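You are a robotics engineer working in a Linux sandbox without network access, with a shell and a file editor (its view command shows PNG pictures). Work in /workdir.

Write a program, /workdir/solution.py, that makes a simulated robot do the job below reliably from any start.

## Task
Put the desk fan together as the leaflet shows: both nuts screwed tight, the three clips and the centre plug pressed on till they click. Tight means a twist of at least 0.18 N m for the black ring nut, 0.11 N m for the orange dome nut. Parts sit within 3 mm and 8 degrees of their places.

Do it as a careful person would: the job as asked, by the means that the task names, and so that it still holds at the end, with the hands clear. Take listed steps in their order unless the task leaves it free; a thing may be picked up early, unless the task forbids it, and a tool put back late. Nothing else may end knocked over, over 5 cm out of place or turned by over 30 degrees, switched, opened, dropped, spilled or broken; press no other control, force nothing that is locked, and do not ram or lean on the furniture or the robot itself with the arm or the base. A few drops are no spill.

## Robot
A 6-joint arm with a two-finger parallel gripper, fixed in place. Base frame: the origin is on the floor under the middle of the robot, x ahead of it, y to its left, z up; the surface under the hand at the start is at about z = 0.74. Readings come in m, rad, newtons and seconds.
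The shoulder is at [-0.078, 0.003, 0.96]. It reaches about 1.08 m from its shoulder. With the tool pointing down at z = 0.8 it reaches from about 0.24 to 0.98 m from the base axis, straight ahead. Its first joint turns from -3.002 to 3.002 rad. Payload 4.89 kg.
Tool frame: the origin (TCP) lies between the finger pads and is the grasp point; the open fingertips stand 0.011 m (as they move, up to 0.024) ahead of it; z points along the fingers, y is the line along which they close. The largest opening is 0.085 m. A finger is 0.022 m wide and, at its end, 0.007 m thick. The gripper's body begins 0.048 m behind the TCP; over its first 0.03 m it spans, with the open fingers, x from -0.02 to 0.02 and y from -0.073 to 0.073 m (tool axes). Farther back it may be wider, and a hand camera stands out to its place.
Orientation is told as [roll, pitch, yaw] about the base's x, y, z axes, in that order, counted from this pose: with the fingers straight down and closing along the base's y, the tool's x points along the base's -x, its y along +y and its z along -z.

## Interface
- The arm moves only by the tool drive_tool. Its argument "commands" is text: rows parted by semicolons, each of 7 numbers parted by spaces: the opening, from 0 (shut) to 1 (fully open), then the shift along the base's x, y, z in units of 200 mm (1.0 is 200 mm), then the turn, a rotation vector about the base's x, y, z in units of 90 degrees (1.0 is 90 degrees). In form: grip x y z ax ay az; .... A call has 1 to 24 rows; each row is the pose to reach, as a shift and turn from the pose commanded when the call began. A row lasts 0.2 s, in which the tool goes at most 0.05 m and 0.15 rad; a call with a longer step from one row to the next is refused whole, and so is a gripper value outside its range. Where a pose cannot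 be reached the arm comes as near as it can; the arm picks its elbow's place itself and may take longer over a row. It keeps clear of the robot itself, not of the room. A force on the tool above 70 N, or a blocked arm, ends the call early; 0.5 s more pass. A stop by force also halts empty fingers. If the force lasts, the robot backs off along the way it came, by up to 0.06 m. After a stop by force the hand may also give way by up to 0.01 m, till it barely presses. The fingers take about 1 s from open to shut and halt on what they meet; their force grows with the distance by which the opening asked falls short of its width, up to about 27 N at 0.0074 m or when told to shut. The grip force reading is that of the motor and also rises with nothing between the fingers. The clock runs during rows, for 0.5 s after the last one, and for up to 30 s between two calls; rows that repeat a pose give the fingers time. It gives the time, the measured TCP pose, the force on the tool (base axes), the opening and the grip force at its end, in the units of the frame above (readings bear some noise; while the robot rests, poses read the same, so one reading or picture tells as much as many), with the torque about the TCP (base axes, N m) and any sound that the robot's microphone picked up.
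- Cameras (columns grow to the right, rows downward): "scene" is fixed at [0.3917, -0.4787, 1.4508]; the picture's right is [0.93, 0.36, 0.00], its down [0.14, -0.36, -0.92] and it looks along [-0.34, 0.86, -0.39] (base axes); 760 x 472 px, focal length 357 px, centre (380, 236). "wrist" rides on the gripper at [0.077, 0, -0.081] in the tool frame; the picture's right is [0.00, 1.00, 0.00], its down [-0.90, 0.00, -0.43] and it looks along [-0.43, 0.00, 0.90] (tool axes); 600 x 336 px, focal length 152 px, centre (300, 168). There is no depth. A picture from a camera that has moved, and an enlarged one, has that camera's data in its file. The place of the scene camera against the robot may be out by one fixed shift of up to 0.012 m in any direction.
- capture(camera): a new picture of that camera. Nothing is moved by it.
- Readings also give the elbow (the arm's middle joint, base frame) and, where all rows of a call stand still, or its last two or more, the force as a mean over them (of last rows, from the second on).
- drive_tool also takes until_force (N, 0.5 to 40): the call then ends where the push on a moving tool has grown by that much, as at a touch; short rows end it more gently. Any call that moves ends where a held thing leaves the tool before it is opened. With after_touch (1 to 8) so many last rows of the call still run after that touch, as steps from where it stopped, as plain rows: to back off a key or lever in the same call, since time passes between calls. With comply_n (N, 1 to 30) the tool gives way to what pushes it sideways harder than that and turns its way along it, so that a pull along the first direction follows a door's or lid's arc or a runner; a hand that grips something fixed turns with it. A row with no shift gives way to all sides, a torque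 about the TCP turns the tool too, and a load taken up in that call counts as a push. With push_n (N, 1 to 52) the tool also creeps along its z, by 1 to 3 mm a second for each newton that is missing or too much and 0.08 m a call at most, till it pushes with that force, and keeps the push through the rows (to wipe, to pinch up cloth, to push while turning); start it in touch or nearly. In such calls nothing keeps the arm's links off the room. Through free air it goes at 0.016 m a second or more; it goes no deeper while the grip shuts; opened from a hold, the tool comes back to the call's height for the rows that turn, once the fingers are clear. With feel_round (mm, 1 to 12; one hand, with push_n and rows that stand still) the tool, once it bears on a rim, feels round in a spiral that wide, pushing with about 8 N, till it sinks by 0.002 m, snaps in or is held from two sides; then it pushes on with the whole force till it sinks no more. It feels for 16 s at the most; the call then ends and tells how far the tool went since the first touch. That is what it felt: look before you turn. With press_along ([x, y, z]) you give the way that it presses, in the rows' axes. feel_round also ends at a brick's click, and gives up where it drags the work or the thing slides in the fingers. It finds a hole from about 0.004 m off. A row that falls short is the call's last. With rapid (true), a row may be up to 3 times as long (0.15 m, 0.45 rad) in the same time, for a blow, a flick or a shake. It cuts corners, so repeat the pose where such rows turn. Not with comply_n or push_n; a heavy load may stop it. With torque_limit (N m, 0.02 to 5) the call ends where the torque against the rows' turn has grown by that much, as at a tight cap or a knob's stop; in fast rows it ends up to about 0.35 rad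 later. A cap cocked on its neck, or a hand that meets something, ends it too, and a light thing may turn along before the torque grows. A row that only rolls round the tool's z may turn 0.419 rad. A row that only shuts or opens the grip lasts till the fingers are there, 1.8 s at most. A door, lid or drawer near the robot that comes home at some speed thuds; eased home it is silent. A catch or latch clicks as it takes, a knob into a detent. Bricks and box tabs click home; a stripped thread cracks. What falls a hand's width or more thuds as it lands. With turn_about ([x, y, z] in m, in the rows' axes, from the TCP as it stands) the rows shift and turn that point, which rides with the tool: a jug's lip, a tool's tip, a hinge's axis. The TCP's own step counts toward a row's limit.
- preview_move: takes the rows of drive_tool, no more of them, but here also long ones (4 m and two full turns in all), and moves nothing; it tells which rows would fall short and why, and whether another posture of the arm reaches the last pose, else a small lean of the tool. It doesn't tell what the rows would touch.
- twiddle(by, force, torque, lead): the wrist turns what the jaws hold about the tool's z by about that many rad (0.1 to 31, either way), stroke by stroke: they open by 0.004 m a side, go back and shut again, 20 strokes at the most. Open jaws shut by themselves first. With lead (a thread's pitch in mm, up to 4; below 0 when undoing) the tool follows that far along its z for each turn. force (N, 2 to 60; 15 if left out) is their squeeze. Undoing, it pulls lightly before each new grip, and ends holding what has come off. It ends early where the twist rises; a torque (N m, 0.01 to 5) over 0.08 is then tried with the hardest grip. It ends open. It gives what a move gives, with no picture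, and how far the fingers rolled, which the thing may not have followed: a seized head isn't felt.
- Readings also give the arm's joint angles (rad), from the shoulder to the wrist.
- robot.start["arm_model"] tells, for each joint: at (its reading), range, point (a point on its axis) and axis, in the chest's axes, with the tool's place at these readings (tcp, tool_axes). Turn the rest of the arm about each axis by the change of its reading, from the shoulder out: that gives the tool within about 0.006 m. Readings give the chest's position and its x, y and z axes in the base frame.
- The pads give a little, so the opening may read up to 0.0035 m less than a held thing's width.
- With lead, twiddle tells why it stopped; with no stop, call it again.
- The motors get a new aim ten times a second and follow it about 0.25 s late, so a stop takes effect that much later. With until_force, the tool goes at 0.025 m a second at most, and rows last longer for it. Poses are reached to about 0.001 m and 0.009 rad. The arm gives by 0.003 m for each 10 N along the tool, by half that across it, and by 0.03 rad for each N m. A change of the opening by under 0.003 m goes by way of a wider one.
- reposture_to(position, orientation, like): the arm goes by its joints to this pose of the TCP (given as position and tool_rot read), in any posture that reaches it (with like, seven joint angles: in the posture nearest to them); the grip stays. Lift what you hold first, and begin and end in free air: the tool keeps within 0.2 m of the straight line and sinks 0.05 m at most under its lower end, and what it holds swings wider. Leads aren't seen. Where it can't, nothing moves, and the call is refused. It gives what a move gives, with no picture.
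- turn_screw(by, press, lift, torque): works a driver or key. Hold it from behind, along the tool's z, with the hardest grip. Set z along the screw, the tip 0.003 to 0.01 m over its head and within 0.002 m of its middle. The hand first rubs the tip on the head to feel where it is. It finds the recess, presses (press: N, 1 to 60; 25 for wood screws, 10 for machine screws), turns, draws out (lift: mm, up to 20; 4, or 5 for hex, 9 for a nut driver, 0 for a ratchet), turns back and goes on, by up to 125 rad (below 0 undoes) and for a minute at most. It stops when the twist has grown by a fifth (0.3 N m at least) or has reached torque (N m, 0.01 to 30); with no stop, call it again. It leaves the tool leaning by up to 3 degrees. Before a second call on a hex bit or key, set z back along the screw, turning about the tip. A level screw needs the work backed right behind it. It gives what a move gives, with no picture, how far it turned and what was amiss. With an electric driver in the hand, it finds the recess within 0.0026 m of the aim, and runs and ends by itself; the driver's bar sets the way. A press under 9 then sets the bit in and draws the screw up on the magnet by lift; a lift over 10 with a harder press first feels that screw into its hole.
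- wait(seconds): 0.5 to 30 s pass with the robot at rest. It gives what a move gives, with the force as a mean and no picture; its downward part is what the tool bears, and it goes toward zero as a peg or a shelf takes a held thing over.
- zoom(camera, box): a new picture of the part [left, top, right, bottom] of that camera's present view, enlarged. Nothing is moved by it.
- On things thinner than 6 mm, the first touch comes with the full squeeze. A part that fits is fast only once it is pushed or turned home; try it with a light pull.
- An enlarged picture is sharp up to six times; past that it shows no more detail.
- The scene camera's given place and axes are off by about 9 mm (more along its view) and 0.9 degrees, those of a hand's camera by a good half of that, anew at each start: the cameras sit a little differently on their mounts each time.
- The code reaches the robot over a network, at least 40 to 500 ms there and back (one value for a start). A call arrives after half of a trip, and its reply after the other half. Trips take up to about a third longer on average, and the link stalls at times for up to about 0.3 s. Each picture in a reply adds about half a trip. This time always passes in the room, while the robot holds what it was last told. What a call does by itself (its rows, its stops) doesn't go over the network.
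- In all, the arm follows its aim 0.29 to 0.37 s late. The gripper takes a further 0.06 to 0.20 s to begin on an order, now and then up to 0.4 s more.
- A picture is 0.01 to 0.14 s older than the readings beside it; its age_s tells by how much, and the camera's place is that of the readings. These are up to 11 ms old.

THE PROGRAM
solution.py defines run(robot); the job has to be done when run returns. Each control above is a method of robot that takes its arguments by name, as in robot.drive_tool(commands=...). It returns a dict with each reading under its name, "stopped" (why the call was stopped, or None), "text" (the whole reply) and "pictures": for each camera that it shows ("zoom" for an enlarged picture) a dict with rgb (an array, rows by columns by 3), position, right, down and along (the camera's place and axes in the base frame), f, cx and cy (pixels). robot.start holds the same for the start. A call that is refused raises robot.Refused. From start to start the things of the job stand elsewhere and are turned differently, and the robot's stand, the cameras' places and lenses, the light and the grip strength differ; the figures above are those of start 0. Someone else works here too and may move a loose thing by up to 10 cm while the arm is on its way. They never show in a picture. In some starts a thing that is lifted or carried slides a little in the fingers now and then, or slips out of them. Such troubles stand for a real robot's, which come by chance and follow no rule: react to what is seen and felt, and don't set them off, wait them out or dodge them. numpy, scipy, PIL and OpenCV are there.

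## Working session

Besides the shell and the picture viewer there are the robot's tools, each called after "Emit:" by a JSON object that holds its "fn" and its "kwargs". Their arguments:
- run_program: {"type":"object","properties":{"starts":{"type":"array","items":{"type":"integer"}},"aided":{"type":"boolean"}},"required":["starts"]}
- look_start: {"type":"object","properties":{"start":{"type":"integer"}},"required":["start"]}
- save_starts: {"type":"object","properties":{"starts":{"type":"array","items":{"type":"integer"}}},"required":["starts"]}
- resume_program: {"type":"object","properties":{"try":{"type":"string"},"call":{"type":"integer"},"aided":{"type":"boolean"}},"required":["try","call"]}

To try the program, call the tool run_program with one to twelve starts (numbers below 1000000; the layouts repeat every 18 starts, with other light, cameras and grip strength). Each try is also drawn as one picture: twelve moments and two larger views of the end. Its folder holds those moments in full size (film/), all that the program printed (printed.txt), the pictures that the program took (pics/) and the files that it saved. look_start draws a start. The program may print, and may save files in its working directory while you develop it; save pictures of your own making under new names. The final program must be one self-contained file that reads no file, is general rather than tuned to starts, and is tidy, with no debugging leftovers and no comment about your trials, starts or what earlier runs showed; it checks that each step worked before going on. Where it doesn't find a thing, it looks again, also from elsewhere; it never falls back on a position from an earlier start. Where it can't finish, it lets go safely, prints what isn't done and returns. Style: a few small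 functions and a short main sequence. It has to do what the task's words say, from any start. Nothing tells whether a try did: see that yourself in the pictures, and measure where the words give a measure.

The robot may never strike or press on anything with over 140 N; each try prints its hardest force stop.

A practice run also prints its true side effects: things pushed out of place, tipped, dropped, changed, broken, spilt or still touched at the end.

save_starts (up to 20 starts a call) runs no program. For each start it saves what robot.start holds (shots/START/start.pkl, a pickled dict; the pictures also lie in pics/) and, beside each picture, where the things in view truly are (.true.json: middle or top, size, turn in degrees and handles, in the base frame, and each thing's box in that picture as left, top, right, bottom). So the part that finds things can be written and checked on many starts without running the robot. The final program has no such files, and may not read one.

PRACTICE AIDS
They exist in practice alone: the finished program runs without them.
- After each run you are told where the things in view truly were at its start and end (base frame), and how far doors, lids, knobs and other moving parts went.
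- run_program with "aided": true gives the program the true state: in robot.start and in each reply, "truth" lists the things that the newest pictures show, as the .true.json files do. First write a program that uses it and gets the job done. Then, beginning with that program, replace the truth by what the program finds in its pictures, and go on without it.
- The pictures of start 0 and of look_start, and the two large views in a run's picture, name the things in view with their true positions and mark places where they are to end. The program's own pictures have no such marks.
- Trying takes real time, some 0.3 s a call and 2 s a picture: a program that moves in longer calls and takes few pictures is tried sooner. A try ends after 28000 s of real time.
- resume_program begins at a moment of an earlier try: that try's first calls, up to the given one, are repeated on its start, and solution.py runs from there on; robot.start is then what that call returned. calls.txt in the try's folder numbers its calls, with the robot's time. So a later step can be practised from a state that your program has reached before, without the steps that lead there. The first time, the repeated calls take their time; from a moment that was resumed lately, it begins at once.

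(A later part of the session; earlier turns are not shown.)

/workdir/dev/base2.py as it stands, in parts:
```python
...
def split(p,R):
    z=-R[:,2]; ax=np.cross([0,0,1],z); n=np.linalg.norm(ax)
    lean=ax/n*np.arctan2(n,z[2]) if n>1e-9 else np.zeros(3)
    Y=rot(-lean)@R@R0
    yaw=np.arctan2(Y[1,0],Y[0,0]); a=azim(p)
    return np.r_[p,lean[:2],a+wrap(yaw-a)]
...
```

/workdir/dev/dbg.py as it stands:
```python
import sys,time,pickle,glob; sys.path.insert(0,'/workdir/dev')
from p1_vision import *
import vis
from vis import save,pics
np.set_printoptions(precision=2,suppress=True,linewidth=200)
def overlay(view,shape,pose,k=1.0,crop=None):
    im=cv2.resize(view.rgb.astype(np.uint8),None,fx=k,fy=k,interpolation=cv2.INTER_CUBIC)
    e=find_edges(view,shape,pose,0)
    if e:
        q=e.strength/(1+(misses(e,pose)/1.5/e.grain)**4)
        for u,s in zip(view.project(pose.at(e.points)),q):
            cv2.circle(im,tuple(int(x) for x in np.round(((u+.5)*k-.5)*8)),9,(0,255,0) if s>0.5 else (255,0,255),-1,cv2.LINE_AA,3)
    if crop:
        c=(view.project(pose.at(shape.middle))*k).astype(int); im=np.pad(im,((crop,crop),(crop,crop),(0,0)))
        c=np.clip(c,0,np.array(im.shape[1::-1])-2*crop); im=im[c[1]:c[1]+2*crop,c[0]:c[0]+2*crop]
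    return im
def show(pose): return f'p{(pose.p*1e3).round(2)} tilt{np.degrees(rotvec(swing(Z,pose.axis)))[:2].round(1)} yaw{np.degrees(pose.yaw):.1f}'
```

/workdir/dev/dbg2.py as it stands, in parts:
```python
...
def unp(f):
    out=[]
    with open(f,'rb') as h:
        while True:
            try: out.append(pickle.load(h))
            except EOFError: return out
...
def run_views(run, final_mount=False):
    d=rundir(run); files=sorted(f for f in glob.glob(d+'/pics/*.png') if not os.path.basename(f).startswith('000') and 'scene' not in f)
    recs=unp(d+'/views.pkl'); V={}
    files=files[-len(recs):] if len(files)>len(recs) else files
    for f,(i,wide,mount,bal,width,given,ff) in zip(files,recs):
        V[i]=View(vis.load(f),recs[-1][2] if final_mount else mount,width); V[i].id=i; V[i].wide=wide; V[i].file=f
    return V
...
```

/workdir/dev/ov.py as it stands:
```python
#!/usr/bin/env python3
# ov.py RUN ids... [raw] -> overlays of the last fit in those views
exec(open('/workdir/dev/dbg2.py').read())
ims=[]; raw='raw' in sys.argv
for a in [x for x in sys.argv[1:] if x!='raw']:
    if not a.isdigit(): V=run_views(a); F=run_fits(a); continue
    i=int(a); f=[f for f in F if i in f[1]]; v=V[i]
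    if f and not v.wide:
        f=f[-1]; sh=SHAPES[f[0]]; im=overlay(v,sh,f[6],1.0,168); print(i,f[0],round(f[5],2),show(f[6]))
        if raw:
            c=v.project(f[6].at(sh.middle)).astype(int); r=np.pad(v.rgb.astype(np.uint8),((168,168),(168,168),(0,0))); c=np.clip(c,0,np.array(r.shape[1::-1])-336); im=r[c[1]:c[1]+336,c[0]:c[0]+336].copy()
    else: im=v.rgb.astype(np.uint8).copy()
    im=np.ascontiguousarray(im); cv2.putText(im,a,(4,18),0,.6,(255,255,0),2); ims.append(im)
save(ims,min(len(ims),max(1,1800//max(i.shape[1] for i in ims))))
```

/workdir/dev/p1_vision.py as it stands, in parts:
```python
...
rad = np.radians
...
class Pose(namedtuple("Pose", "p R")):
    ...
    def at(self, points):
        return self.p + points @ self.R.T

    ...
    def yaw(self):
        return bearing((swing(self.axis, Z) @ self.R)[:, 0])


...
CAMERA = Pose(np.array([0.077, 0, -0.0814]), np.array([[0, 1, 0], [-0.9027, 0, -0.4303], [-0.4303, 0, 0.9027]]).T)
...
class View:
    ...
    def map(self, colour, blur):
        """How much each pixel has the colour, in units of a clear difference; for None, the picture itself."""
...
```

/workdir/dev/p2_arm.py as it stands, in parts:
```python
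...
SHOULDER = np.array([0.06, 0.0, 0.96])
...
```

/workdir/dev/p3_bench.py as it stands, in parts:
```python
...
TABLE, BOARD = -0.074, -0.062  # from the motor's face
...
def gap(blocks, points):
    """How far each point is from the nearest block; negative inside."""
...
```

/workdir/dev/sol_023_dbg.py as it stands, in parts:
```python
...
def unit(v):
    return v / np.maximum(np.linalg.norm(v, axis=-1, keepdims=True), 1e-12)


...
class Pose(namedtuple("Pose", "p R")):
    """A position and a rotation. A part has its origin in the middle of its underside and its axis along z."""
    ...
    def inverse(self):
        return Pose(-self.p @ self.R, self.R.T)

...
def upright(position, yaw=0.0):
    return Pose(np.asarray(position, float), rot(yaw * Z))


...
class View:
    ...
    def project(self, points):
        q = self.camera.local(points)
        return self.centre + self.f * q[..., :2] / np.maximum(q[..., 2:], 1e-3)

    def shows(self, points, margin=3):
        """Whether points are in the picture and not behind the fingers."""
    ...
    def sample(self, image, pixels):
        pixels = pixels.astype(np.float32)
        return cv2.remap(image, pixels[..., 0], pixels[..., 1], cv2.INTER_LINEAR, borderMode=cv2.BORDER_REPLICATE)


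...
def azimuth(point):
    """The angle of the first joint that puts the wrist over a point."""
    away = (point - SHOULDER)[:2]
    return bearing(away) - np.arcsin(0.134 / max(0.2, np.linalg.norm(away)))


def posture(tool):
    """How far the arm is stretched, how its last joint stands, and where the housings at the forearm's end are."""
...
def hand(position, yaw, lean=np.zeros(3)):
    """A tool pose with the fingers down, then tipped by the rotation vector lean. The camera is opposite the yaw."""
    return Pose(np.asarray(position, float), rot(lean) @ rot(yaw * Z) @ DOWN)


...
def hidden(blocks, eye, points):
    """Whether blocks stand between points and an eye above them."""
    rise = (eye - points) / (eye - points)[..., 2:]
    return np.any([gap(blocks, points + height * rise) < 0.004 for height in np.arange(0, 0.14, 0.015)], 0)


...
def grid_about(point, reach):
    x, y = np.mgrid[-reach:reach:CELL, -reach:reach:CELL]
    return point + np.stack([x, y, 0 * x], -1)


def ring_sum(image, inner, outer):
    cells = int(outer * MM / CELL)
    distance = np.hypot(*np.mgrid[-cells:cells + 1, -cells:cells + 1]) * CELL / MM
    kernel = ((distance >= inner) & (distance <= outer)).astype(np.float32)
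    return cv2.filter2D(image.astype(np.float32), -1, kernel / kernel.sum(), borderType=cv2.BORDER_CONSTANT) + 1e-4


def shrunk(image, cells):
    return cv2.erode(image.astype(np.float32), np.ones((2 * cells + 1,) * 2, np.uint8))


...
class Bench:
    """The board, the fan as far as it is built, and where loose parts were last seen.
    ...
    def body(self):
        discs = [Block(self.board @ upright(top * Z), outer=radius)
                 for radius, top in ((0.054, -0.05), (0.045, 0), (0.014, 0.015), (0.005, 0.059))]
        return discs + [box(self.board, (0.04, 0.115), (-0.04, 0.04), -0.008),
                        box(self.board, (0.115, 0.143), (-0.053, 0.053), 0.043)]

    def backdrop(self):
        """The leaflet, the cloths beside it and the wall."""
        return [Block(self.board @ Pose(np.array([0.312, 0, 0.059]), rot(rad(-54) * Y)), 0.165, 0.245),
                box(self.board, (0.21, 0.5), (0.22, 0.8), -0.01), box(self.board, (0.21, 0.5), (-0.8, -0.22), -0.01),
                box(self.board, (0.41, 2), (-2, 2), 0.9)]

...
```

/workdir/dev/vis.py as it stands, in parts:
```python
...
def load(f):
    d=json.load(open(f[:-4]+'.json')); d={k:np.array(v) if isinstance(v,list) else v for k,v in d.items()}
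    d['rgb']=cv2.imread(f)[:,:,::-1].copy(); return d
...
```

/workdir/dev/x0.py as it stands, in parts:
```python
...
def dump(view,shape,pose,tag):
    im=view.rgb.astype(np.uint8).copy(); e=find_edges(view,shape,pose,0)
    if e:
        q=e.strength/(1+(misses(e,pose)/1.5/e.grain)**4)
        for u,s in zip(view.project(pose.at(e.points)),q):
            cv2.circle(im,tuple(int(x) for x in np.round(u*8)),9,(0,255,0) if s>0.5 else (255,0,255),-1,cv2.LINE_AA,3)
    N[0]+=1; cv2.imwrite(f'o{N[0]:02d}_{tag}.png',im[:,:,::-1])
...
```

View /workdir/runs/023_start75/film.png

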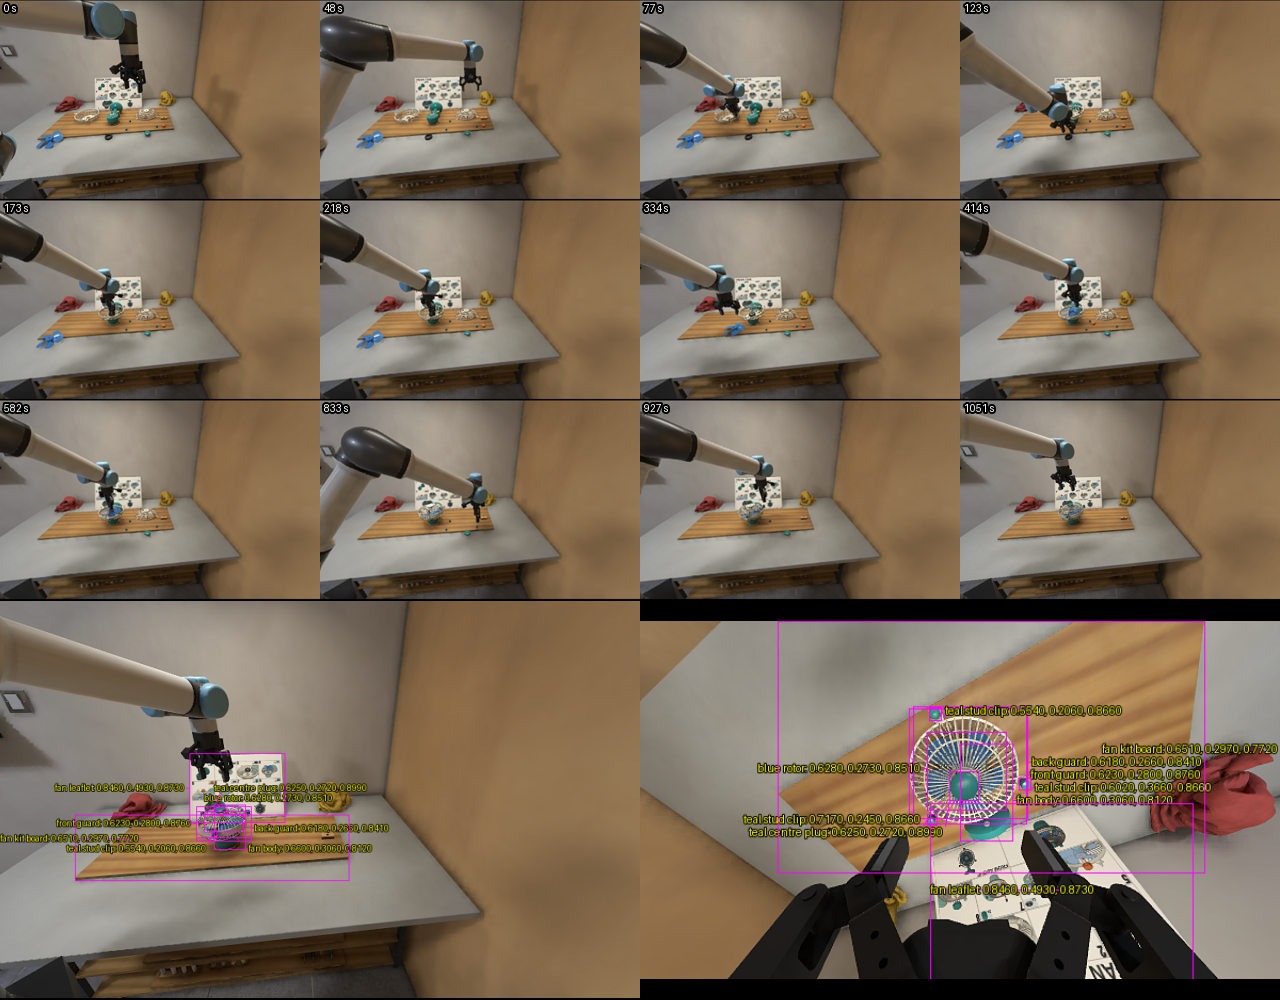

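```bash
cd /workdir; p(){ echo "== $1"; awk -v a=$2 -v b=$3 '$1>=a && $1<=b' runs/023_start$1/log.txt | grep -v -E "spots|> check_grip|> plan_gr|> let_go" | cut -c1-170 | tail -${4:-14}; }; p 72 296 309 9; p 72 790 816 16; p 81 955 981 16; p 85 120 134 9; p 80 470 500 12; p 84 250 270 8
```

```text
== 72
  303     fit rotor [50, 51] 0.78 p[-176.2  546.1  752.2] tilt[0.2 0.2] yaw58.1 [77.8 81.8] 0.1s
  303    < locate (p[-176.2  546.1  752.2] tilt[0.2 0.2] yaw58.1, ())
  303    > pick rotor p[-176.2  546.1  752.2] tilt[0.2 0.2] yaw58.1
  303     < plan_grasp p[-176.1  545.9  794.2] lean[0. 0.] yaw103 0.049 skew 0
  309     fit rotor [50, 51, 52] 0.01 p[-176.2  546.1  752.2] tilt[0.2 0.2] yaw58.0 [78.8 79.   1.2] 0.1s
  309    < pick False
  309   < put_on False
  309   > put_on rotor False
  309    > locate rotor False
== 72
  807     fit clip [117, 118, 119] 0.77 p[354.8 644.  751.9] tilt[ 0.4 -0.8] yaw-5.6 [76.6 84.  78.1] 0.2s
  813      fit clip [120] 0.75 p[354.5 643.5 752. ] tilt[-0.1 -0.8] yaw-5.7  0.4s
  813      fit clip [120] 0.71 p[354.5 643.5 752.1] tilt[-0.3 -0.5] yaw-5.6  0.1s
  813     < check_grip True w 0.0142 [-0.6  0.  31. ] skew -16.4
  816    < pick True
  816    > set_down
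== 81
  970     fit clip [118, 119, 120] 0.67 p[861.2 582.4 752.4] tilt[-0.5 -1. ] yaw-17.0 [81.2 73.6 66.9] 0.2s
  976      fit clip [121] 0.77 p[861.1 582.4 750.6] tilt[ 0.3 -0.2] yaw-17.0  0.4s
  976      fit clip [121] 0.71 p[861.1 582.6 752.5] tilt[0. 0.] yaw-17.1  0.1s
  976     < check_grip True w 0.0142 [-5.1 -0.2 28. ] skew 23.8
  981    < pick True
  981    > set_down
== 85
  122    > pick back guard p[134.9 620.  751.8] tilt[ 0.  -0.1] yaw50.0
  122     < plan_grasp p[210.8 584.5 802.7] lean[ 0. -0.] yaw65 0.015 skew 0
  134     fit back guard [23, 24, 25] 0.10 p[134.9 620.  751.8] tilt[ 0.  -0.1] yaw50.0 [90.6 89.2 10. ] 0.2s
  134    < pick False
  134   < put_on False
  134   > put_on back guard True
  134    > locate back guard True
  134     > seen_by_hub back guard
  134     > survey ((0, 0.25, 0), (0.12, 0.14, -90), (-0.14, 0.1, 0), (-0.14, -0.1, 0), (0.12, -0.14, 90), (0, -0.25, 0))
== 80
  475     fit dome nut [59, 60, 61] 0.76 p[316.1 386.4 757. ] tilt[ 45.2 173.3] yaw157.4 [86.6 83.8 75.7] 0.2s
  485      fit dome nut [62] 0.75 p[316.6 386.2 757.3] tilt[128.5 124.2] yaw94.2  0.4s
  485      fit dome nut [62] 0.72 p[316.5 385.9 757.3] tilt[113.3 138.1] yaw107.4  0.1s
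  485     < check_grip True w 0.0261 [ 1.3 -0.  14.3] skew 134.2
  491    < pick True
  491    > set_down
  494     ! p[275.6 350.3 840.9] lean[ 30. -31.] yaw34 w 0.0261 out of reach, approached as far as the arm can: row 3 (row 3: the arm would meet the robot's body; short b
  495     ! p[275.7 350.3 840.9] lean[ 30. -31.] yaw34 w 0.0261 out of reach, approached as far as the arm can: row 1 (row 1: the arm would meet the robot's body; short b
  498     ! p[282.1 350.9 830.7] lean[ 32. -25.] yaw25 w 0.0261 out of reach, approached as far as the arm can: row 8 (row 8: the arm would meet the robot's body; short b
== 84
  254     > survey ((-0.03, 0.29, 0), (-0.06, 0, 0), (0.15, -0.08, 90), (-0.03, -0.29, 0))
  258      ! p[226.9 269.1 948.4] lean[0. 0.] yaw94 w 0.0846 out of reach, approached as far as the arm can: row 10 (row 10: the arm would meet the robot's body; short by
  261      ! p[227.2 269.1 948.4] lean[0. 0.] yaw94 w 0.0846 out of reach, approached as far as the arm can: row 1 (row 1: the arm would meet the robot's body; short by 0
  263      ! p[227.2 269.1 948.4] lean[0. 0.] yaw94 w 0.0846 out of reach, approached as far as the arm can: row 1 (row 1: the arm would meet the robot's body; short by 0
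  266      ! p[227.2 269.1 948.4] lean[0. 0.] yaw94 w 0.0846 out of reach, approached as far as the arm can: row 1 (row 1: the arm would meet the robot's body; short by 0
  266     < survey ()
```

```bash
cd /workdir; awk '$1>=196 && $1<=300' runs/023_start84/log.txt | grep -v -E "> check_grip|> plan_gr|> let_go| fit " | cut -c1-210 | head -40; grep -n "robot's body" runs/0{17,18,21,22,23}*/log.txt | cut -c1-150 | head -30; grep -n -B1 -A1 "body" runs/023_start84/calls.txt | cut -c1-300 | head
```

```text
  200     ! p[357.8 349.9 799.1] lean[ 0. -0.] yaw30 w 0.0 stopped in row 4: the held thing left the tool; the commanded pose is now the measured one
  200    < pick True
  200    > insert
  204     < check_grip False w 0.0 [-0.2 -0.  27.3] skew 0.0
  204    < insert False
  204   < put_on False
  204   > put_on ring nut True
  204    > locate ring nut True
  204     > seen_by_colour ring nut
  223     spots 38 ring :0.7(535 370) rotor:1.6(95 493) dome :2.4(482 711),0.9(453 632) front:2.0(692 634) clip:2.2(810 354),1.8(563 430),1.8(743 364) plug:2.3(533 378)
  233     spots 41 ring :0.8(531 371) rotor:1.6(95 493) dome :2.4(482 711),0.9(453 632) front:2.0(692 634) clip:2.2(810 354),1.8(556 431),1.8(743 364) plug:2.3(531 378)
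  242     spots 42 ring :0.9(346 69) rotor:1.6(95 493) dome :2.4(482 711),0.9(453 632) front:2.0(692 634) clip:2.2(810 354),1.8(556 431),1.8(743 364) plug:2.3(531 378)
  245     spots 43 ring :0.9(345 30) rotor:1.6(95 493) dome :2.4(482 711),1.0(450 115) front:2.0(692 634) clip:2.2(810 354),1.8(556 431),1.8(743 364) plug:2.3(531 378)
  248     spots 44 ring :0.8(531 371) rotor:1.6(95 493) dome :2.4(482 711),1.0(450 115) front:2.0(692 634) clip:2.2(810 354),1.8(556 431),1.8(743 364) plug:2.3(531 378)
  251     spots 45 ring :0.8(531 371) rotor:1.6(95 493) dome :2.4(482 711),1.0(450 115) front:2.0(692 634) clip:2.2(810 354),1.8(556 431),1.8(743 364) plug:2.3(531 378)
  254     spots 46 ring :0.8(531 371) rotor:1.6(95 493) dome :2.4(482 711),1.0(450 115) front:2.0(692 634) clip:2.2(810 354),1.8(556 431),1.8(743 364) plug:2.3(531 378)
  254     > survey ((-0.03, 0.29, 0), (-0.06, 0, 0), (0.15, -0.08, 90), (-0.03, -0.29, 0))
  258      ! p[226.9 269.1 948.4] lean[0. 0.] yaw94 w 0.0846 out of reach, approached as far as the arm can: row 10 (row 10: the arm would meet the robot's body; short by 0.041 m and 0.017 ra
  258      spots 47 ring :2.5(356 348) rotor:1.6(95 493) dome :2.4(482 711),1.0(450 115) front:2.0(692 634) clip:2.2(810 354),1.8(556 431),1.8(743 364) plug:2.3(531 378)
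  261      ! p[227.2 269.1 948.4] lean[0. 0.] yaw94 w 0.0846 out of reach, approached as far as the arm can: row 1 (row 1: the arm would meet the robot's body; short by 0.01 m and 0.0 rad)
  261      spots 48 ring :2.5(356 348) rotor:1.6(95 493) dome :2.4(482 711),1.0(450 115) front:2.0(692 634) clip:2.2(810 354),1.8(556 431),1.8(743 364) plug:2.3(531 378)
  263      ! p[227.2 269.1 948.4] lean[0. 0.] yaw94 w 0.0846 out of reach, approached as far as the arm can: row 1 (row 1: the arm would meet the robot's body; short by 0.005 m and 0.0 rad)
  263      spots 49 ring :2.5(356 348) rotor:1.6(95 493) dome :2.4(482 711),1.0(450 115) front:2.0(692 634) clip:2.2(810 354),1.8(556 431),1.8(743 364) plug:2.3(531 378)
  266      ! p[227.2 269.1 948.4] lean[0. 0.] yaw94 w 0.0846 out of reach, approached as far as the arm can: row 1 (row 1: the arm would meet the robot's body; short by 0.005 m and 0.0 rad)
  266      spots 50 ring :2.5(356 348) rotor:1.6(95 493) dome :2.4(482 711),1.0(450 115) front:2.0(692 634) clip:2.2(810 354),1.8(556 431),1.8(743 364) plug:2.3(531 378)
  266     < survey ()
  270     spots 51 ring :2.0(357 345) rotor:1.6(95 493) dome :2.4(482 711),1.0(450 115) front:2.0(692 634) clip:2.2(810 354),1.8(556 431),1.8(743 364) plug:2.3(531 378)
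  280    < locate (p[357.9 349.6 739.5] tilt[-0.  0.] yaw-7.4, ())
  280    > pick ring nut p[357.9 349.6 739.5] tilt[-0.  0.] yaw-7.4
  280     < plan_grasp p[357.9 349.6 766.5] lean[-0.  0.] yaw30 0.05550000000000001 skew 0
  296     < check_grip True w 0.044 [-0.7 -0.1 27.3] skew -0.1
  300    < pick True
  300    > insert
runs/017_start36/log.txt:347:  626      ! p[  25.7  385.2 1015.9] lean[0. 0.] yaw90 w 0.0852 out of reach, approached as far as the arm can: row 13 (r
runs/017_start36/log.txt:370:  681      ! p[  13.5  386.8 1014.3] lean[-0. -0.] yaw90 w 0.0852 out of reach, approached as far as the arm can: row 13 
runs/018_start57/log.txt:86:  154     ! p[458.4 129.7 861.5] lean[ 20. -34.] yaw-133 w 0.0503 out of reach, approached as far as the arm can: row 8 (r
runs/018_start57/log.txt:89:  156     ! p[459.3 129.5 859.3] lean[ 20. -34.] yaw-133 w 0.0503 out of reach, approached as far as the arm can: row 2 (r
runs/018_start57/log.txt:90:  157     ! p[459.3 129.5 859.3] lean[ 20. -34.] yaw-133 w 0.0503 out of reach, approached as far as the arm can: row 2 (r
runs/018_start60/log.txt:116:  226     ! p[431.9 237.5 801. ] lean[ 50. -28.] yaw-107 w 0.0551 out of reach, approached as far as the arm can: row 10 
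runs/018_start60/log.txt:120:  237     ! p[443.6 255.2 784.6] lean[ 52. -30.] yaw-119 w 0.0552 out of reach, approached as far as the arm can: row 4 (
runs/021_start11/log.txt:289:  665      ! p[230.9 282.  955.8] lean[-0. -0.] yaw106 w 0.0849 out of reach, approached as far as the arm can: row 8 (ro
runs/021_start11/log.txt:291:  667      ! p[231.1 282.1 955.7] lean[-0.  0.] yaw106 w 0.0849 out of reach, approached as far as the arm can: row 1 (ro
runs/021_start11/log.txt:293:  669      ! p[231.1 282.1 955.7] lean[-0.  0.] yaw106 w 0.0849 out of reach, approached as far as the arm can: row 1 (ro
runs/021_start11/log.txt:295:  671      ! p[231.1 282.1 955.8] lean[-0.  0.] yaw106 w 0.0849 out of reach, approached as far as the arm can: row 1 (ro
runs/021_start11/log.txt:298:  674     ! p[231.1 282.1 955.8] lean[-0.  0.] yaw106 w 0.0849 out of reach, approached as far as the arm can: row 2 (row
runs/021_start11/log.txt:300:  677     ! p[231.1 282.1 955.7] lean[-0.  0.] yaw106 w 0.0849 out of reach, approached as far as the arm can: row 2 (row
runs/021_start14/log.txt:6:   23   ! p[  31.1 -449.2 1102.8] lean[-0. -0.] yaw-115 w 0.0855 out of reach, approached as far as the arm can: row 12 (ro
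runs/021_start14/log.txt:7:   24   ! p[  33.8 -447.1 1102.8] lean[-0.  0.] yaw-115 w 0.0855 out of reach, approached as far as the arm can: row 1 (row
runs/021_start14/log.txt:9:   31   ! p[  61.2 -428.4 1090.4] lean[0. 0.] yaw-119 w 0.0855 out of reach, approached as far as the arm can: row 12 (row 
runs/021_start14/log.txt:10:   32   ! p[  61.2 -428.3 1090.4] lean[0. 0.] yaw-119 w 0.0855 out of reach, approached as far as the arm can: row 1 (row 
runs/021_start2/log.txt:257:  517     ! p[197.1 264.2 876.2] lean[ 0. -3.] yaw-60 w 0.0849 out of reach, approached as far as the arm can: row 17 (row
runs/021_start2/log.txt:259:  519     ! p[197.5 264.4 876.5] lean[ 0. -3.] yaw-60 w 0.0849 out of reach, approached as far as the arm can: row 2 (row 
runs/021_start2/log.txt:267:  525      ! p[197.4 264.5 877.9] lean[ 0. -3.] yaw-60 w 0.0849 out of reach, approached as far as the arm can: row 1 (row
runs/021_start2/log.txt:269:  527      ! p[197.4 264.5 877.8] lean[ 0. -3.] yaw-60 w 0.0849 out of reach, approached as far as the arm can: row 1 (row
runs/021_start2/log.txt:271:  528      ! p[197.4 264.5 877.8] lean[ 0. -3.] yaw-60 w 0.0849 out of reach, approached as far as the arm can: row 1 (row
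runs/023_start80/log.txt:192:  494     ! p[275.6 350.3 840.9] lean[ 30. -31.] yaw34 w 0.0261 out of reach, approached as far as the arm can: row 3 (ro
runs/023_start80/log.txt:193:  495     ! p[275.7 350.3 840.9] lean[ 30. -31.] yaw34 w 0.0261 out of reach, approached as far as the arm can: row 1 (ro
runs/023_start80/log.txt:194:  498     ! p[282.1 350.9 830.7] lean[ 32. -25.] yaw25 w 0.0261 out of reach, approached as far as the arm can: row 8 (ro
runs/023_start81/log.txt:2:    5   ! p[ -54.5  415.9 1121.9] lean[0. 0.] yaw88 w 0.0854 out of reach, approached as far as the arm can: row 5 (row 5: 
runs/023_start84/log.txt:123:  258      ! p[226.9 269.1 948.4] lean[0. 0.] yaw94 w 0.0846 out of reach, approached as far as the arm can: row 10 (row 
runs/023_start84/log.txt:125:  261      ! p[227.2 269.1 948.4] lean[0. 0.] yaw94 w 0.0846 out of reach, approached as far as the arm can: row 1 (row 1
runs/023_start84/log.txt:127:  263      ! p[227.2 269.1 948.4] lean[0. 0.] yaw94 w 0.0846 out of reach, approached as far as the arm can: row 1 (row 1
runs/023_start84/log.txt:129:  266      ! p[227.2 269.1 948.4] lean[0. 0.] yaw94 w 0.0846 out of reach, approached as far as the arm can: row 1 (row 1
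```

```bash
cd /workdir; cat > /tmp/a.py <<'E'
exec(open('/workdir/dev/dbg2.py').read())
import re
def upper(tool):
    s,_,(h,_)=posture(tool); a,b=.425,.3922
    e=np.arcsin(np.clip((h[2]-SHOULDER[2])/s,-1,1))
    return np.degrees(e+np.arccos(np.clip((a*a+s*s-b*b)/(2*a*s),-1,1))), s, np.degrees(azimuth(tool.at(-.242*Z)))
seen=set()
for f in sorted(glob.glob('/workdir/runs/0[12]*/log.txt')):
    for l in open(f):
        if 'out of reach' in l:
            m=re.search(r'p\[(.*?)\] lean\[(.*?)\] yaw(\S+)',l)
            if not m: continue
            p=np.array(m.group(1).split(),float)*1e-3; le=rad(np.array(m.group(2).split(),float))
            k=tuple((p*100).round())
            if k in seen: continue
            seen.add(k)
            print(f[14:26],(p*1e3).round(), np.round(upper(hand(p,rad(float(m.group(3))),np.r_[le,0])),2), l.split('row',2)[-1][:60].strip())
print(upper(hand(np.array([-0.0599, 0.5574, 1.1287]),0)))
# all poses from which pictures were taken
best=[]
for d in glob.glob('/workdir/runs/02[123]*'):
    for r in unp(d+'/views.pkl'):
        t=Pose(*r[5])@CAMERA.inverse(); best.append((*upper(t),d[-11:],r[0]))
best.sort(reverse=True)
for b in best[:60:3]: print(np.round(b[:3],2),b[3:])
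E
python3 /tmp/a.py
```

```text
017_start36/ [  26.  385. 1016.] [105.44   0.4   74.82] 13: the arm would meet the robot's body; short by 0.027 m a
017_start36/ [  14.  387. 1014.] [104.91   0.4   76.74] 13: the arm would meet the robot's body; short by 0.013 m a
018_start57/ [458. 130. 862.] [ 82.82   0.15 -18.64] 8: the arm would meet the robot's body; short by 0.004 m an
018_start60/ [432. 238. 801.] [ 45.17   0.16 -16.33] 10: the arm would meet the robot's body; short by 0.002 m a
018_start60/ [444. 255. 785.] [ 35.99   0.19 -12.9 ] 4: the arm would meet the robot's body; short by 0.004 m an
021_start11/ [231. 282. 956.] [111.86   0.31  34.81] 8: the arm would meet the robot's body; short by 0.013 m an
021_start14/ [  31. -449. 1103.] [  98.23    0.51 -111.  ] 12: the arm would meet the robot's body; short by 0.029 m a
021_start14/ [  61. -428. 1090.] [ 101.23    0.48 -108.07] 12: the arm would meet the robot's body; short by 0.045 m a
021_start2/l [197. 264. 876.] [110.16   0.22  37.47] 17: the arm would meet the robot's body; short by 0.023 m a
023_start80/ [276. 350. 841.] [62.92  0.14 35.86] 3: the arm would meet the robot's body; short by 0.006 m an
023_start80/ [282. 351. 831.] [64.02  0.14 29.96] 8: the arm would meet the robot's body; short by 0.004 m an
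023_start81/ [ -54.  416. 1122.] [101.12   0.51  87.3 ] 5: the arm would meet the robot's body; short by 0.035 m an
023_start84/ [227. 269. 948.] [113.86   0.3   33.16] 10: the arm would meet the robot's body; short by 0.041 m a
(np.float64(81.59795531024649), np.float64(0.6123343749503983), np.float64(88.54652363849205))
[116.9    0.21 -10.3 ] ('021_start12', 170)
[113.91   0.3   32.83] ('023_start84', 47)
[113.9    0.3   32.82] ('023_start84', 49)
[111.7    0.31  34.96] ('021_start11', 106)
[111.7    0.31  34.96] ('021_start11', 105)
[110.29   0.22  37.38] ('/021_start2', 92)
[110.17   0.22  37.4 ] ('/021_start2', 87)
[110.15   0.22  37.38] ('/021_start2', 89)
[106.17   0.24 -22.29] ('021_start11', 97)
[103.48   0.4  -34.39] ('022_start14', 84)
[101.53   0.41  60.77] ('021_start13', 140)
[ 101.21    0.48 -108.01] ('021_start14', 17)
[101.14   0.41  61.5 ] ('021_start13', 109)
[99.66  0.42 55.26] ('/021_start2', 138)
[ 98.59   0.52 -97.65] ('021_start14', 1)
[98.51  0.52 84.75] ('/022_start0', 1)
[ 98.48   0.52 -63.34] ('022_start14', 2)
[ 98.47   0.52 -97.44] ('022_start14', 1)
[98.47  0.52 46.73] ('/022_start2', 1)
[98.44  0.52 69.93] ('021_start11', 1)
```

```bash
cd /workdir; awk '$1>=590 && $1<=740' runs/023_start75/log.txt | grep -v -E "> check_grip|> plan_gr|> let_go" | awk '/ fit /{if(last==$1" "$4$5){keep=$0;next}; last=$1" "$4$5} {if(keep){print keep; keep=""}; print}' | cut -c1-170 | head -70
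```

```text
  597    fit dome nut [98] 0.69 p[624.3 271.1 864.8] tilt[ 0.2 -1.1] yaw0.0  0.1s
  605    ! p[624.  270.9 888.9] lean[ 1. -0.] yaw-127 w 0.026 stopped in row 14: the torque grew by the amount asked; the commanded pose is now the measured one
  607    fit dome nut [99] 0.79 p[624.2 271.2 863.5] tilt[1.7 0.5] yaw-0.0  0.2s
  622    ! p[623.9 271.6 889.3] lean[ 0. -0.] yaw-29 w 0.0416 fingers rolled: 0.14 / strokes: 2 / stopped: the twist at the wrist rose to the torque asked for
  622   < screw True
  622   > confirm dome nut
  624    fit dome nut [100] 0.63 p[624.  271.5 863. ] tilt[0.6 0.4] yaw44.6  0.1s
  624   < confirm True
  624  > mount front guard
  624   > line_up front guard
  626    fit back guard [101] 0.63 p[624.4 272.3 813.8] tilt[-0.  -0.1] yaw103.3  0.1s
  626   > put_on front guard False
  626    > locate front guard False
  629     spots 102 front:0.3(734 -48) clip:2.2(784 -22),1.7(709 184),1.5(629 120) plug:2.2(692 -15)
  634     spots 103 front:0.3(734 -48) clip:2.1(708 186),1.6(786 -23),1.5(629 120) plug:2.2(696 -13)
  642     fit front guard [104, 105] 0.07 p[731.5 -51.6 784.8] tilt[-159.1  -30.8] yaw54.2 [7.3 6.7] 3.6s
  642     fit front guard [104, 105] 0.08 p[728.3 -63.3 771.4] tilt[-143.9   12.3] yaw20.9 [8.6 8.3] 0.3s
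  642     spots 106 front:0.3(643 33) clip:2.1(707 185),2.0(784 -24),1.7(624 123) plug:2.3(692 -16)
  656     spots 107 front: clip:2.0(785 -22),2.0(707 182),1.7(627 122) plug:2.3(695 -17)
  656     > survey ((-0.03, 0.29, 0), (-0.06, 0, 0), (0.15, -0.08, 90), (-0.03, -0.29, 0))
  664      spots 108 front: clip:2.0(785 -22),2.0(707 182),1.7(627 122) plug:2.3(695 -17)
  668      spots 109 front: clip:2.0(707 182),1.7(786 -23),1.2(629 121) plug:2.3(696 -18)
  672      spots 110 front:1.3(848 166) clip:1.7(786 -23),1.5(626 121),1.5(708 181) plug:2.3(691 -21)
  677      spots 111 front:0.5(522 252) clip:1.5(708 181),1.2(627 122),1.2(785 -22) plug:2.2(692 -15)
  677     < survey ()
  681     spots 112 front: clip:2.0(630 121),1.5(708 181),1.2(785 -22) plug:2.2(692 -15)
  681     > seen_by_hub front guard
  681     > survey ((0, 0.25, 0), (0.12, 0.14, -90), (-0.14, 0.1, 0), (-0.14, -0.1, 0), (0.12, -0.14, 90), (0, -0.25, 0))
  684      spots 113 front: clip:2.0(630 121),1.5(708 181),1.2(785 -22) plug:2.2(692 -15)
  689      spots 114 front: clip:2.0(630 121),1.5(708 181),1.2(785 -22) plug:2.2(692 -15)
  693      spots 115 front: clip:2.0(630 121),1.5(708 181),1.2(785 -22) plug:2.3(697 -17)
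  696      spots 116 front: clip:2.0(630 121),0.9(785 -22),0.3(771 270) plug:2.2(695 -14)
  700      spots 117 front:0.9(864 145) clip:2.0(784 -24),2.0(630 121),0.8(707 180) plug:2.3(692 -19)
  705      spots 118 front:0.9(864 145) clip:2.0(784 -24),1.3(627 122),0.9(707 182) plug:2.3(692 -17)
  705     < survey ()
  705     fit front guard [116, 118, 115] 0.17 p[648.2 155.1 720.5] tilt[ 56.5 -31.2] yaw-1.7 [23.  16.7 22.2] 10.2s
  705     fit front guard [118, 117, 116] 0.19 p[705.9 218.5 726.2] tilt[64.5  7.7] yaw2.4 [23.1 27.1 18.6] 11.1s
  705     fit front guard [117, 118, 114] 0.29 p[643.9 297.8 793.8] tilt[28.5 48.9] yaw1.5 [28.7 34.6 32.3] 11.9s
  705     fit front guard [118, 117, 116] 0.19 p[849.2 102.4 778.4] tilt[ 38.  -49.1] yaw8.8 [30.4 19.  27.3] 11.9s
  705     fit front guard [114, 117, 113] 0.17 p[743.2 489.3 833.4] tilt[132.7 -71.6] yaw4.6 [22.8 17.1 40.4] 11.5s
  705     > survey ((0.08, -0.42, 90), (-0.13, -0.22, 0), (-0.13, 0.22, 0), (0.08, 0.42, -90), (0.12, 0.1, -90), (0, -0.15, 90))
  739      spots 119 front:0.9(864 145) clip:2.0(784 -24),1.3(627 122),0.9(707 182) plug:2.3(692 -17)
```

```bash
cd /workdir; grep spots runs/023_start75/log.txt | head -4 | cut -c1-220; awk '$1>=739 && $1<=790' runs/023_start75/log.txt | grep -E "spots|< loc" | cut -c1-120; python3 dev/ov.py 023_start75 109 110 111 117 118 120 raw
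```

```text
   34   spots 12 back :1.9(533 485) ring :2.6(518 165) rotor:1.6(276 413) dome :0.5(256 498),0.5(678 345) front:0.4(558 188) clip:1.9(631 120) plug:
   38   spots 13 back :1.9(533 485) ring :2.6(518 165) rotor:1.8(278 416) dome :2.1(820 -53),0.6(913 64) front:0.4(558 188) clip:1.9(631 120),1.8(785 -23),0.6(710 181) plug:2.3(695 -18)
   43   spots 14 back :2.0(537 481) ring :2.0(520 163) rotor:1.8(278 416) dome :2.1(820 -53),0.9(695 303) front:1.2(847 166) clip:1.8(785 -23),1.5(627 121),1.0(707 181) plug:2.3(692 -21)
   48   spots 15 back :2.0(537 481) ring :2.5(519 160) rotor:1.8(278 416) dome :2.5(821 -54),0.9(942 203) front:0.4(539 205) clip:1.3(626 123),1.2(784 -21),0.6(709 183) plug:2.2(694 -16)
  739      spots 119 front:0.9(864 145) clip:2.0(784 -24),1.3(627 122),0.9(707 182) plug:2.3(692 -17)
  743      spots 120 front:0.4(490 306) clip:2.0(784 -24),1.3(627 122),0.9(707 182) plug:2.2(695 -15)
  747      spots 121 front:0.3(662 140) clip:2.0(784 -24),1.5(629 122),0.9(707 182) plug:2.2(695 -15)
  752      spots 122 front:0.3(662 140) clip:2.0(784 -24),1.5(629 122),0.9(707 182) plug:2.2(695 -15)
  755      spots 123 front:0.3(662 140) clip:2.0(784 -24),1.5(629 122),0.9(707 182) plug:2.2(695 -15)
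  763      spots 124 front:0.7(865 148) clip:1.5(785 -23),1.5(629 122),0.8(707 181) plug:2.2(692 -18)
  767     spots 125 front:0.9(858 146) clip:2.0(783 -25),1.5(629 122),1.3(705 181) plug:2.3(688 -18)
  776    < locate (p[857.5 150.3 752. ] tilt[-0.1 -0.1] yaw49.8, ())
```

View /tmp/m.png

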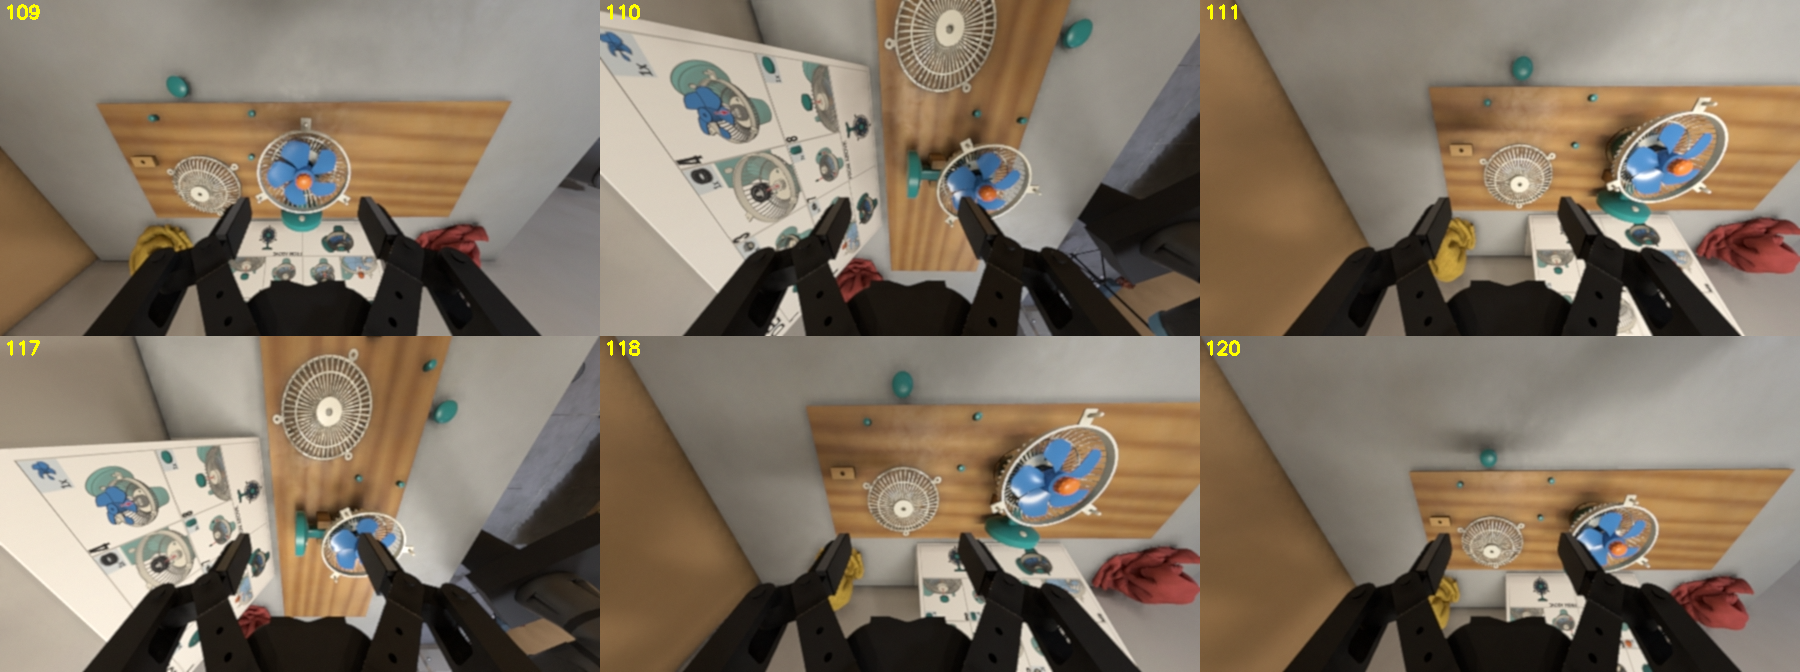

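```bash
cd /workdir; cat > /tmp/a.py <<'E'
exec(open('/workdir/dev/dbg2.py').read())
import re
D=[]
for d in sorted(glob.glob('/workdir/runs/023*')+glob.glob('/workdir/runs/018*')):
    L=open(d+'/log.txt').read().split('\n')
    pp=lambda l:(np.array(re.search(r'p\[(.*?)\]',l).group(1).split(),float)*1e-3, rad(float(re.search(r'yaw(-?[\d.]+)',l).group(1))))
    cal=upright(*pp([l for l in L if '< calibrate' in l][0]))
    pk=[k for k,l in enumerate(L) if '> pick front guard' in l]
    if not pk: continue
    p=pp(L[pk[0]])[0]
    ids=[int(m.group(1)) for l in L[:pk[0]] if (m:=re.search(r'spots (\d+)',l))]
    V=run_views(d[14:]); b=Bench(cal)
    bg=pp([l for l in L if '> pick back guard' in l][0])[0]; ro=pp([l for l in L if '> pick rotor' in l][0])[0]
    for i in ids:
        view=V[i]; eye=view.camera.p
        ground = b.ground(grid_about(eye, 1.2 * (eye - b.board.p - BOARD * Z)[2]))
        seen = (unit(eye - ground)[..., 2] > 0.64) & view.shows(ground + 0.01 * Z)
        seen &= gap(b.backdrop(), ground) > 0.005
        clear = seen.copy(); clear[seen] = ~hidden(b.body(), eye, ground[seen] + 0.01 * Z)
        grid=ground+.022*Z
        level=view.sample(view.map('white', 0.6), view.project(grid))
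        dist=np.linalg.norm((grid-p)[...,:2],axis=-1)
        other=np.any([np.linalg.norm((grid-q)[...,:2],axis=-1)<r for q,r in ((bg,.1),(ro,.09),(cal.p,.1))],0)
        D.append((d[14:],i,level.astype(np.float32),shrunk(clear,1)>0,dist.astype(np.float16),other,np.linalg.norm(eye-p)))
pickle.dump(D,open('/tmp/fg.pkl','wb')); print(len(D))
E
python3 /tmp/a.py; cat > /tmp/b.py <<'E'
exec(open('/workdir/dev/dbg2.py').read())
D=pickle.load(open('/tmp/fg.pkl','rb'))
def heat(level,seen,rings=(26,74,98,118)):
    (inside, filled), (outside, free, square) = ([ring_sum(seen * level ** power, *radii) for power in range(count)] for radii, count in ((rings[:2], 2), (rings[2:], 3)))
    told = (inside > .65) & (outside > 0.4)
    patchy = np.sqrt(np.abs(square / outside - (free / outside) ** 2))
    return told*(filled / inside - free / outside - 0.5 * patchy), told
G=lambda l,s:cv2.GaussianBlur(l,(0,0),s)
K=lambda n:cv2.getStructuringElement(cv2.MORPH_ELLIPSE,(n,n))
VAR={'now':lambda l:5*np.abs(l-G(l,1.6)),
 'b2.5':lambda l:4*np.abs(l-G(l,2.5)),
 'b4':lambda l:3.5*np.abs(l-G(l,4)),
 'top7':lambda l:2.5*cv2.morphologyEx(l,cv2.MORPH_TOPHAT,K(7)),
 'top11':lambda l:2*cv2.morphologyEx(l,cv2.MORPH_TOPHAT,K(11)),
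 'top75':lambda l:1.0*cv2.morphologyEx(l,cv2.MORPH_TOPHAT,np.ones((75,75),np.uint8)),
 'mix':lambda l:5*np.abs(l-G(l,1.6))+.5*cv2.morphologyEx(l,cv2.MORPH_TOPHAT,np.ones((75,75),np.uint8)),
 'mix2':lambda l:4*np.abs(l-G(l,1.6))+.8*cv2.morphologyEx(l,cv2.MORPH_TOPHAT,np.ones((75,75),np.uint8)),
 'sq':lambda l:3*np.sqrt(np.abs(l-G(l,1.6))),
}
for k,f in VAR.items():
    T=[];Fs=[]
    for run,i,level,seen,dist,other,r in D:
        h,told=heat(f(level),seen.astype(np.float32))
        if (told&(dist<.005)).any(): T.append(h[dist<.025].max())
        m=(dist>.1)&~other; Fs.append(h[m].max() if m.any() else 0)
    print(k,len(T),'true',np.percentile(T,[0,2,5,10,25,50]).round(2),'false',np.percentile(Fs,[50,75,90,97,100]).round(2))
E
python3 /tmp/b.py
```

```text
320
now 118 true [-0.58 -0.16  0.17  0.24  0.45  0.87] false [0.41 0.59 0.75 0.92 1.94]
b2.5 118 true [-0.53 -0.27  0.05  0.11  0.29  0.73] false [0.47 0.71 0.86 1.07 2.3 ]
b4 118 true [-0.54 -0.4  -0.23 -0.12  0.09  0.48] false [0.57 0.84 1.05 1.33 2.74]
top7 118 true [-0.54 -0.08  0.34  0.38  0.58  0.92] false [0.16 0.26 0.39 0.56 1.26]
top11 118 true [-0.37 -0.03  0.27  0.33  0.55  0.85] false [0.24 0.39 0.53 0.66 1.05]
top75 118 true [-0.3   0.    0.12  0.41  0.66  0.94] false [1.06 1.63 2.4  2.92 4.12]
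mix 118 true [-0.52 -0.23  0.64  0.79  1.01  1.37] false [0.71 1.03 1.43 1.88 2.38]
mix2 118 true [-0.39 -0.18  0.52  0.89  1.19  1.59] false [0.9  1.43 1.96 2.46 3.43]
sq 118 true [-0.33 -0.11  0.15  0.2   0.36  0.62] false [0.26 0.38 0.48 0.58 1.18]
```

```bash
cd /workdir; cat > /tmp/c.py <<'E'
exec(open('/tmp/b.py').read().split("VAR=")[0])
T_=lambda l,n:cv2.morphologyEx(l,cv2.MORPH_TOPHAT,np.ones((n,n),np.uint8))
VAR={'s3':lambda l:6*T_(l,3),'s5':lambda l:4*T_(l,5),'s7':lambda l:3.5*T_(l,7),'s9':lambda l:3*T_(l,9),
 'sq5':lambda l:3.5*np.sqrt(T_(l,5)),'sq7':lambda l:3.5*np.sqrt(T_(l,7)),'sq11':lambda l:3*np.sqrt(T_(l,11)),
 'cl7':lambda l:4*np.clip(T_(l,7),0,1),
 'dil5':lambda l:2*cv2.dilate(T_(l,5),np.ones((3,3),np.uint8)),
 'mx':lambda l:3*T_(l,7)+.25*T_(l,75),
}
for k,f in VAR.items():
    T=[];Fs=[];lo=[]
    for run,i,level,seen,dist,other,r in D:
        h,told=heat(f(level),seen.astype(np.float32))
        if (told&(dist<.005)).any(): T.append(h[dist<.025].max()); lo.append((round(float(T[-1]),2),run[4:],i))
        m=(dist>.1)&~other; Fs.append(h[m].max() if m.any() else 0)
    print(k,len(T),'true',np.percentile(T,[0,2,5,10,25,50,90]).round(2),'false',np.percentile(Fs,[50,75,90,97,100]).round(2))
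    if k=='s7': print(sorted(lo)[:10])
E
python3 /tmp/c.py
```

```text
s3 118 true [-0.82 -0.08  0.31  0.36  0.67  1.3   3.21] false [0.13 0.22 0.43 0.81 2.03]
s5 118 true [-0.83 -0.12  0.48  0.54  0.86  1.44  2.92] false [0.21 0.36 0.58 0.86 2.04]
s7 118 true [-0.72 -0.09  0.47  0.55  0.86  1.4   2.7 ] false [0.29 0.46 0.69 0.94 1.54]
[(-0.72, 'start63', 14), (-0.37, 'start63', 13), (-0.22, 'start63', 15), (0.17, 'start74', 72), (0.42, 'start75', 111), (0.43, 'start75', 120), (0.48, 'start75', 54), (0.49, 'start75', 84), (0.5, 'start74', 15), (0.5, 'start75', 15)]
s9 118 true [-0.55 -0.09  0.41  0.5   0.83  1.29  2.47] false [0.36 0.57 0.8  1.04 1.53]
sq5 118 true [-0.5  -0.13  0.53  0.59  0.85  1.2   1.89] false [0.12 0.24 0.35 0.58 1.4 ]
sq7 118 true [-0.43 -0.09  0.51  0.63  0.86  1.22  1.9 ] false [0.19 0.33 0.53 0.75 1.33]
sq11 118 true [-0.36 -0.08  0.35  0.43  0.64  0.93  1.47] false [0.29 0.5  0.74 0.98 1.44]
cl7 118 true [-0.4  -0.09  0.48  0.61  0.91  1.36  1.96] false [0.21 0.35 0.53 0.74 1.49]
dil5 118 true [-0.57 -0.01  0.5   0.54  0.88  1.46  2.98] false [0.27 0.43 0.69 1.06 2.05]
mx 118 true [-0.59 -0.04  0.66  0.73  0.99  1.44  2.58] false [0.39 0.59 0.78 1.14 1.57]
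```

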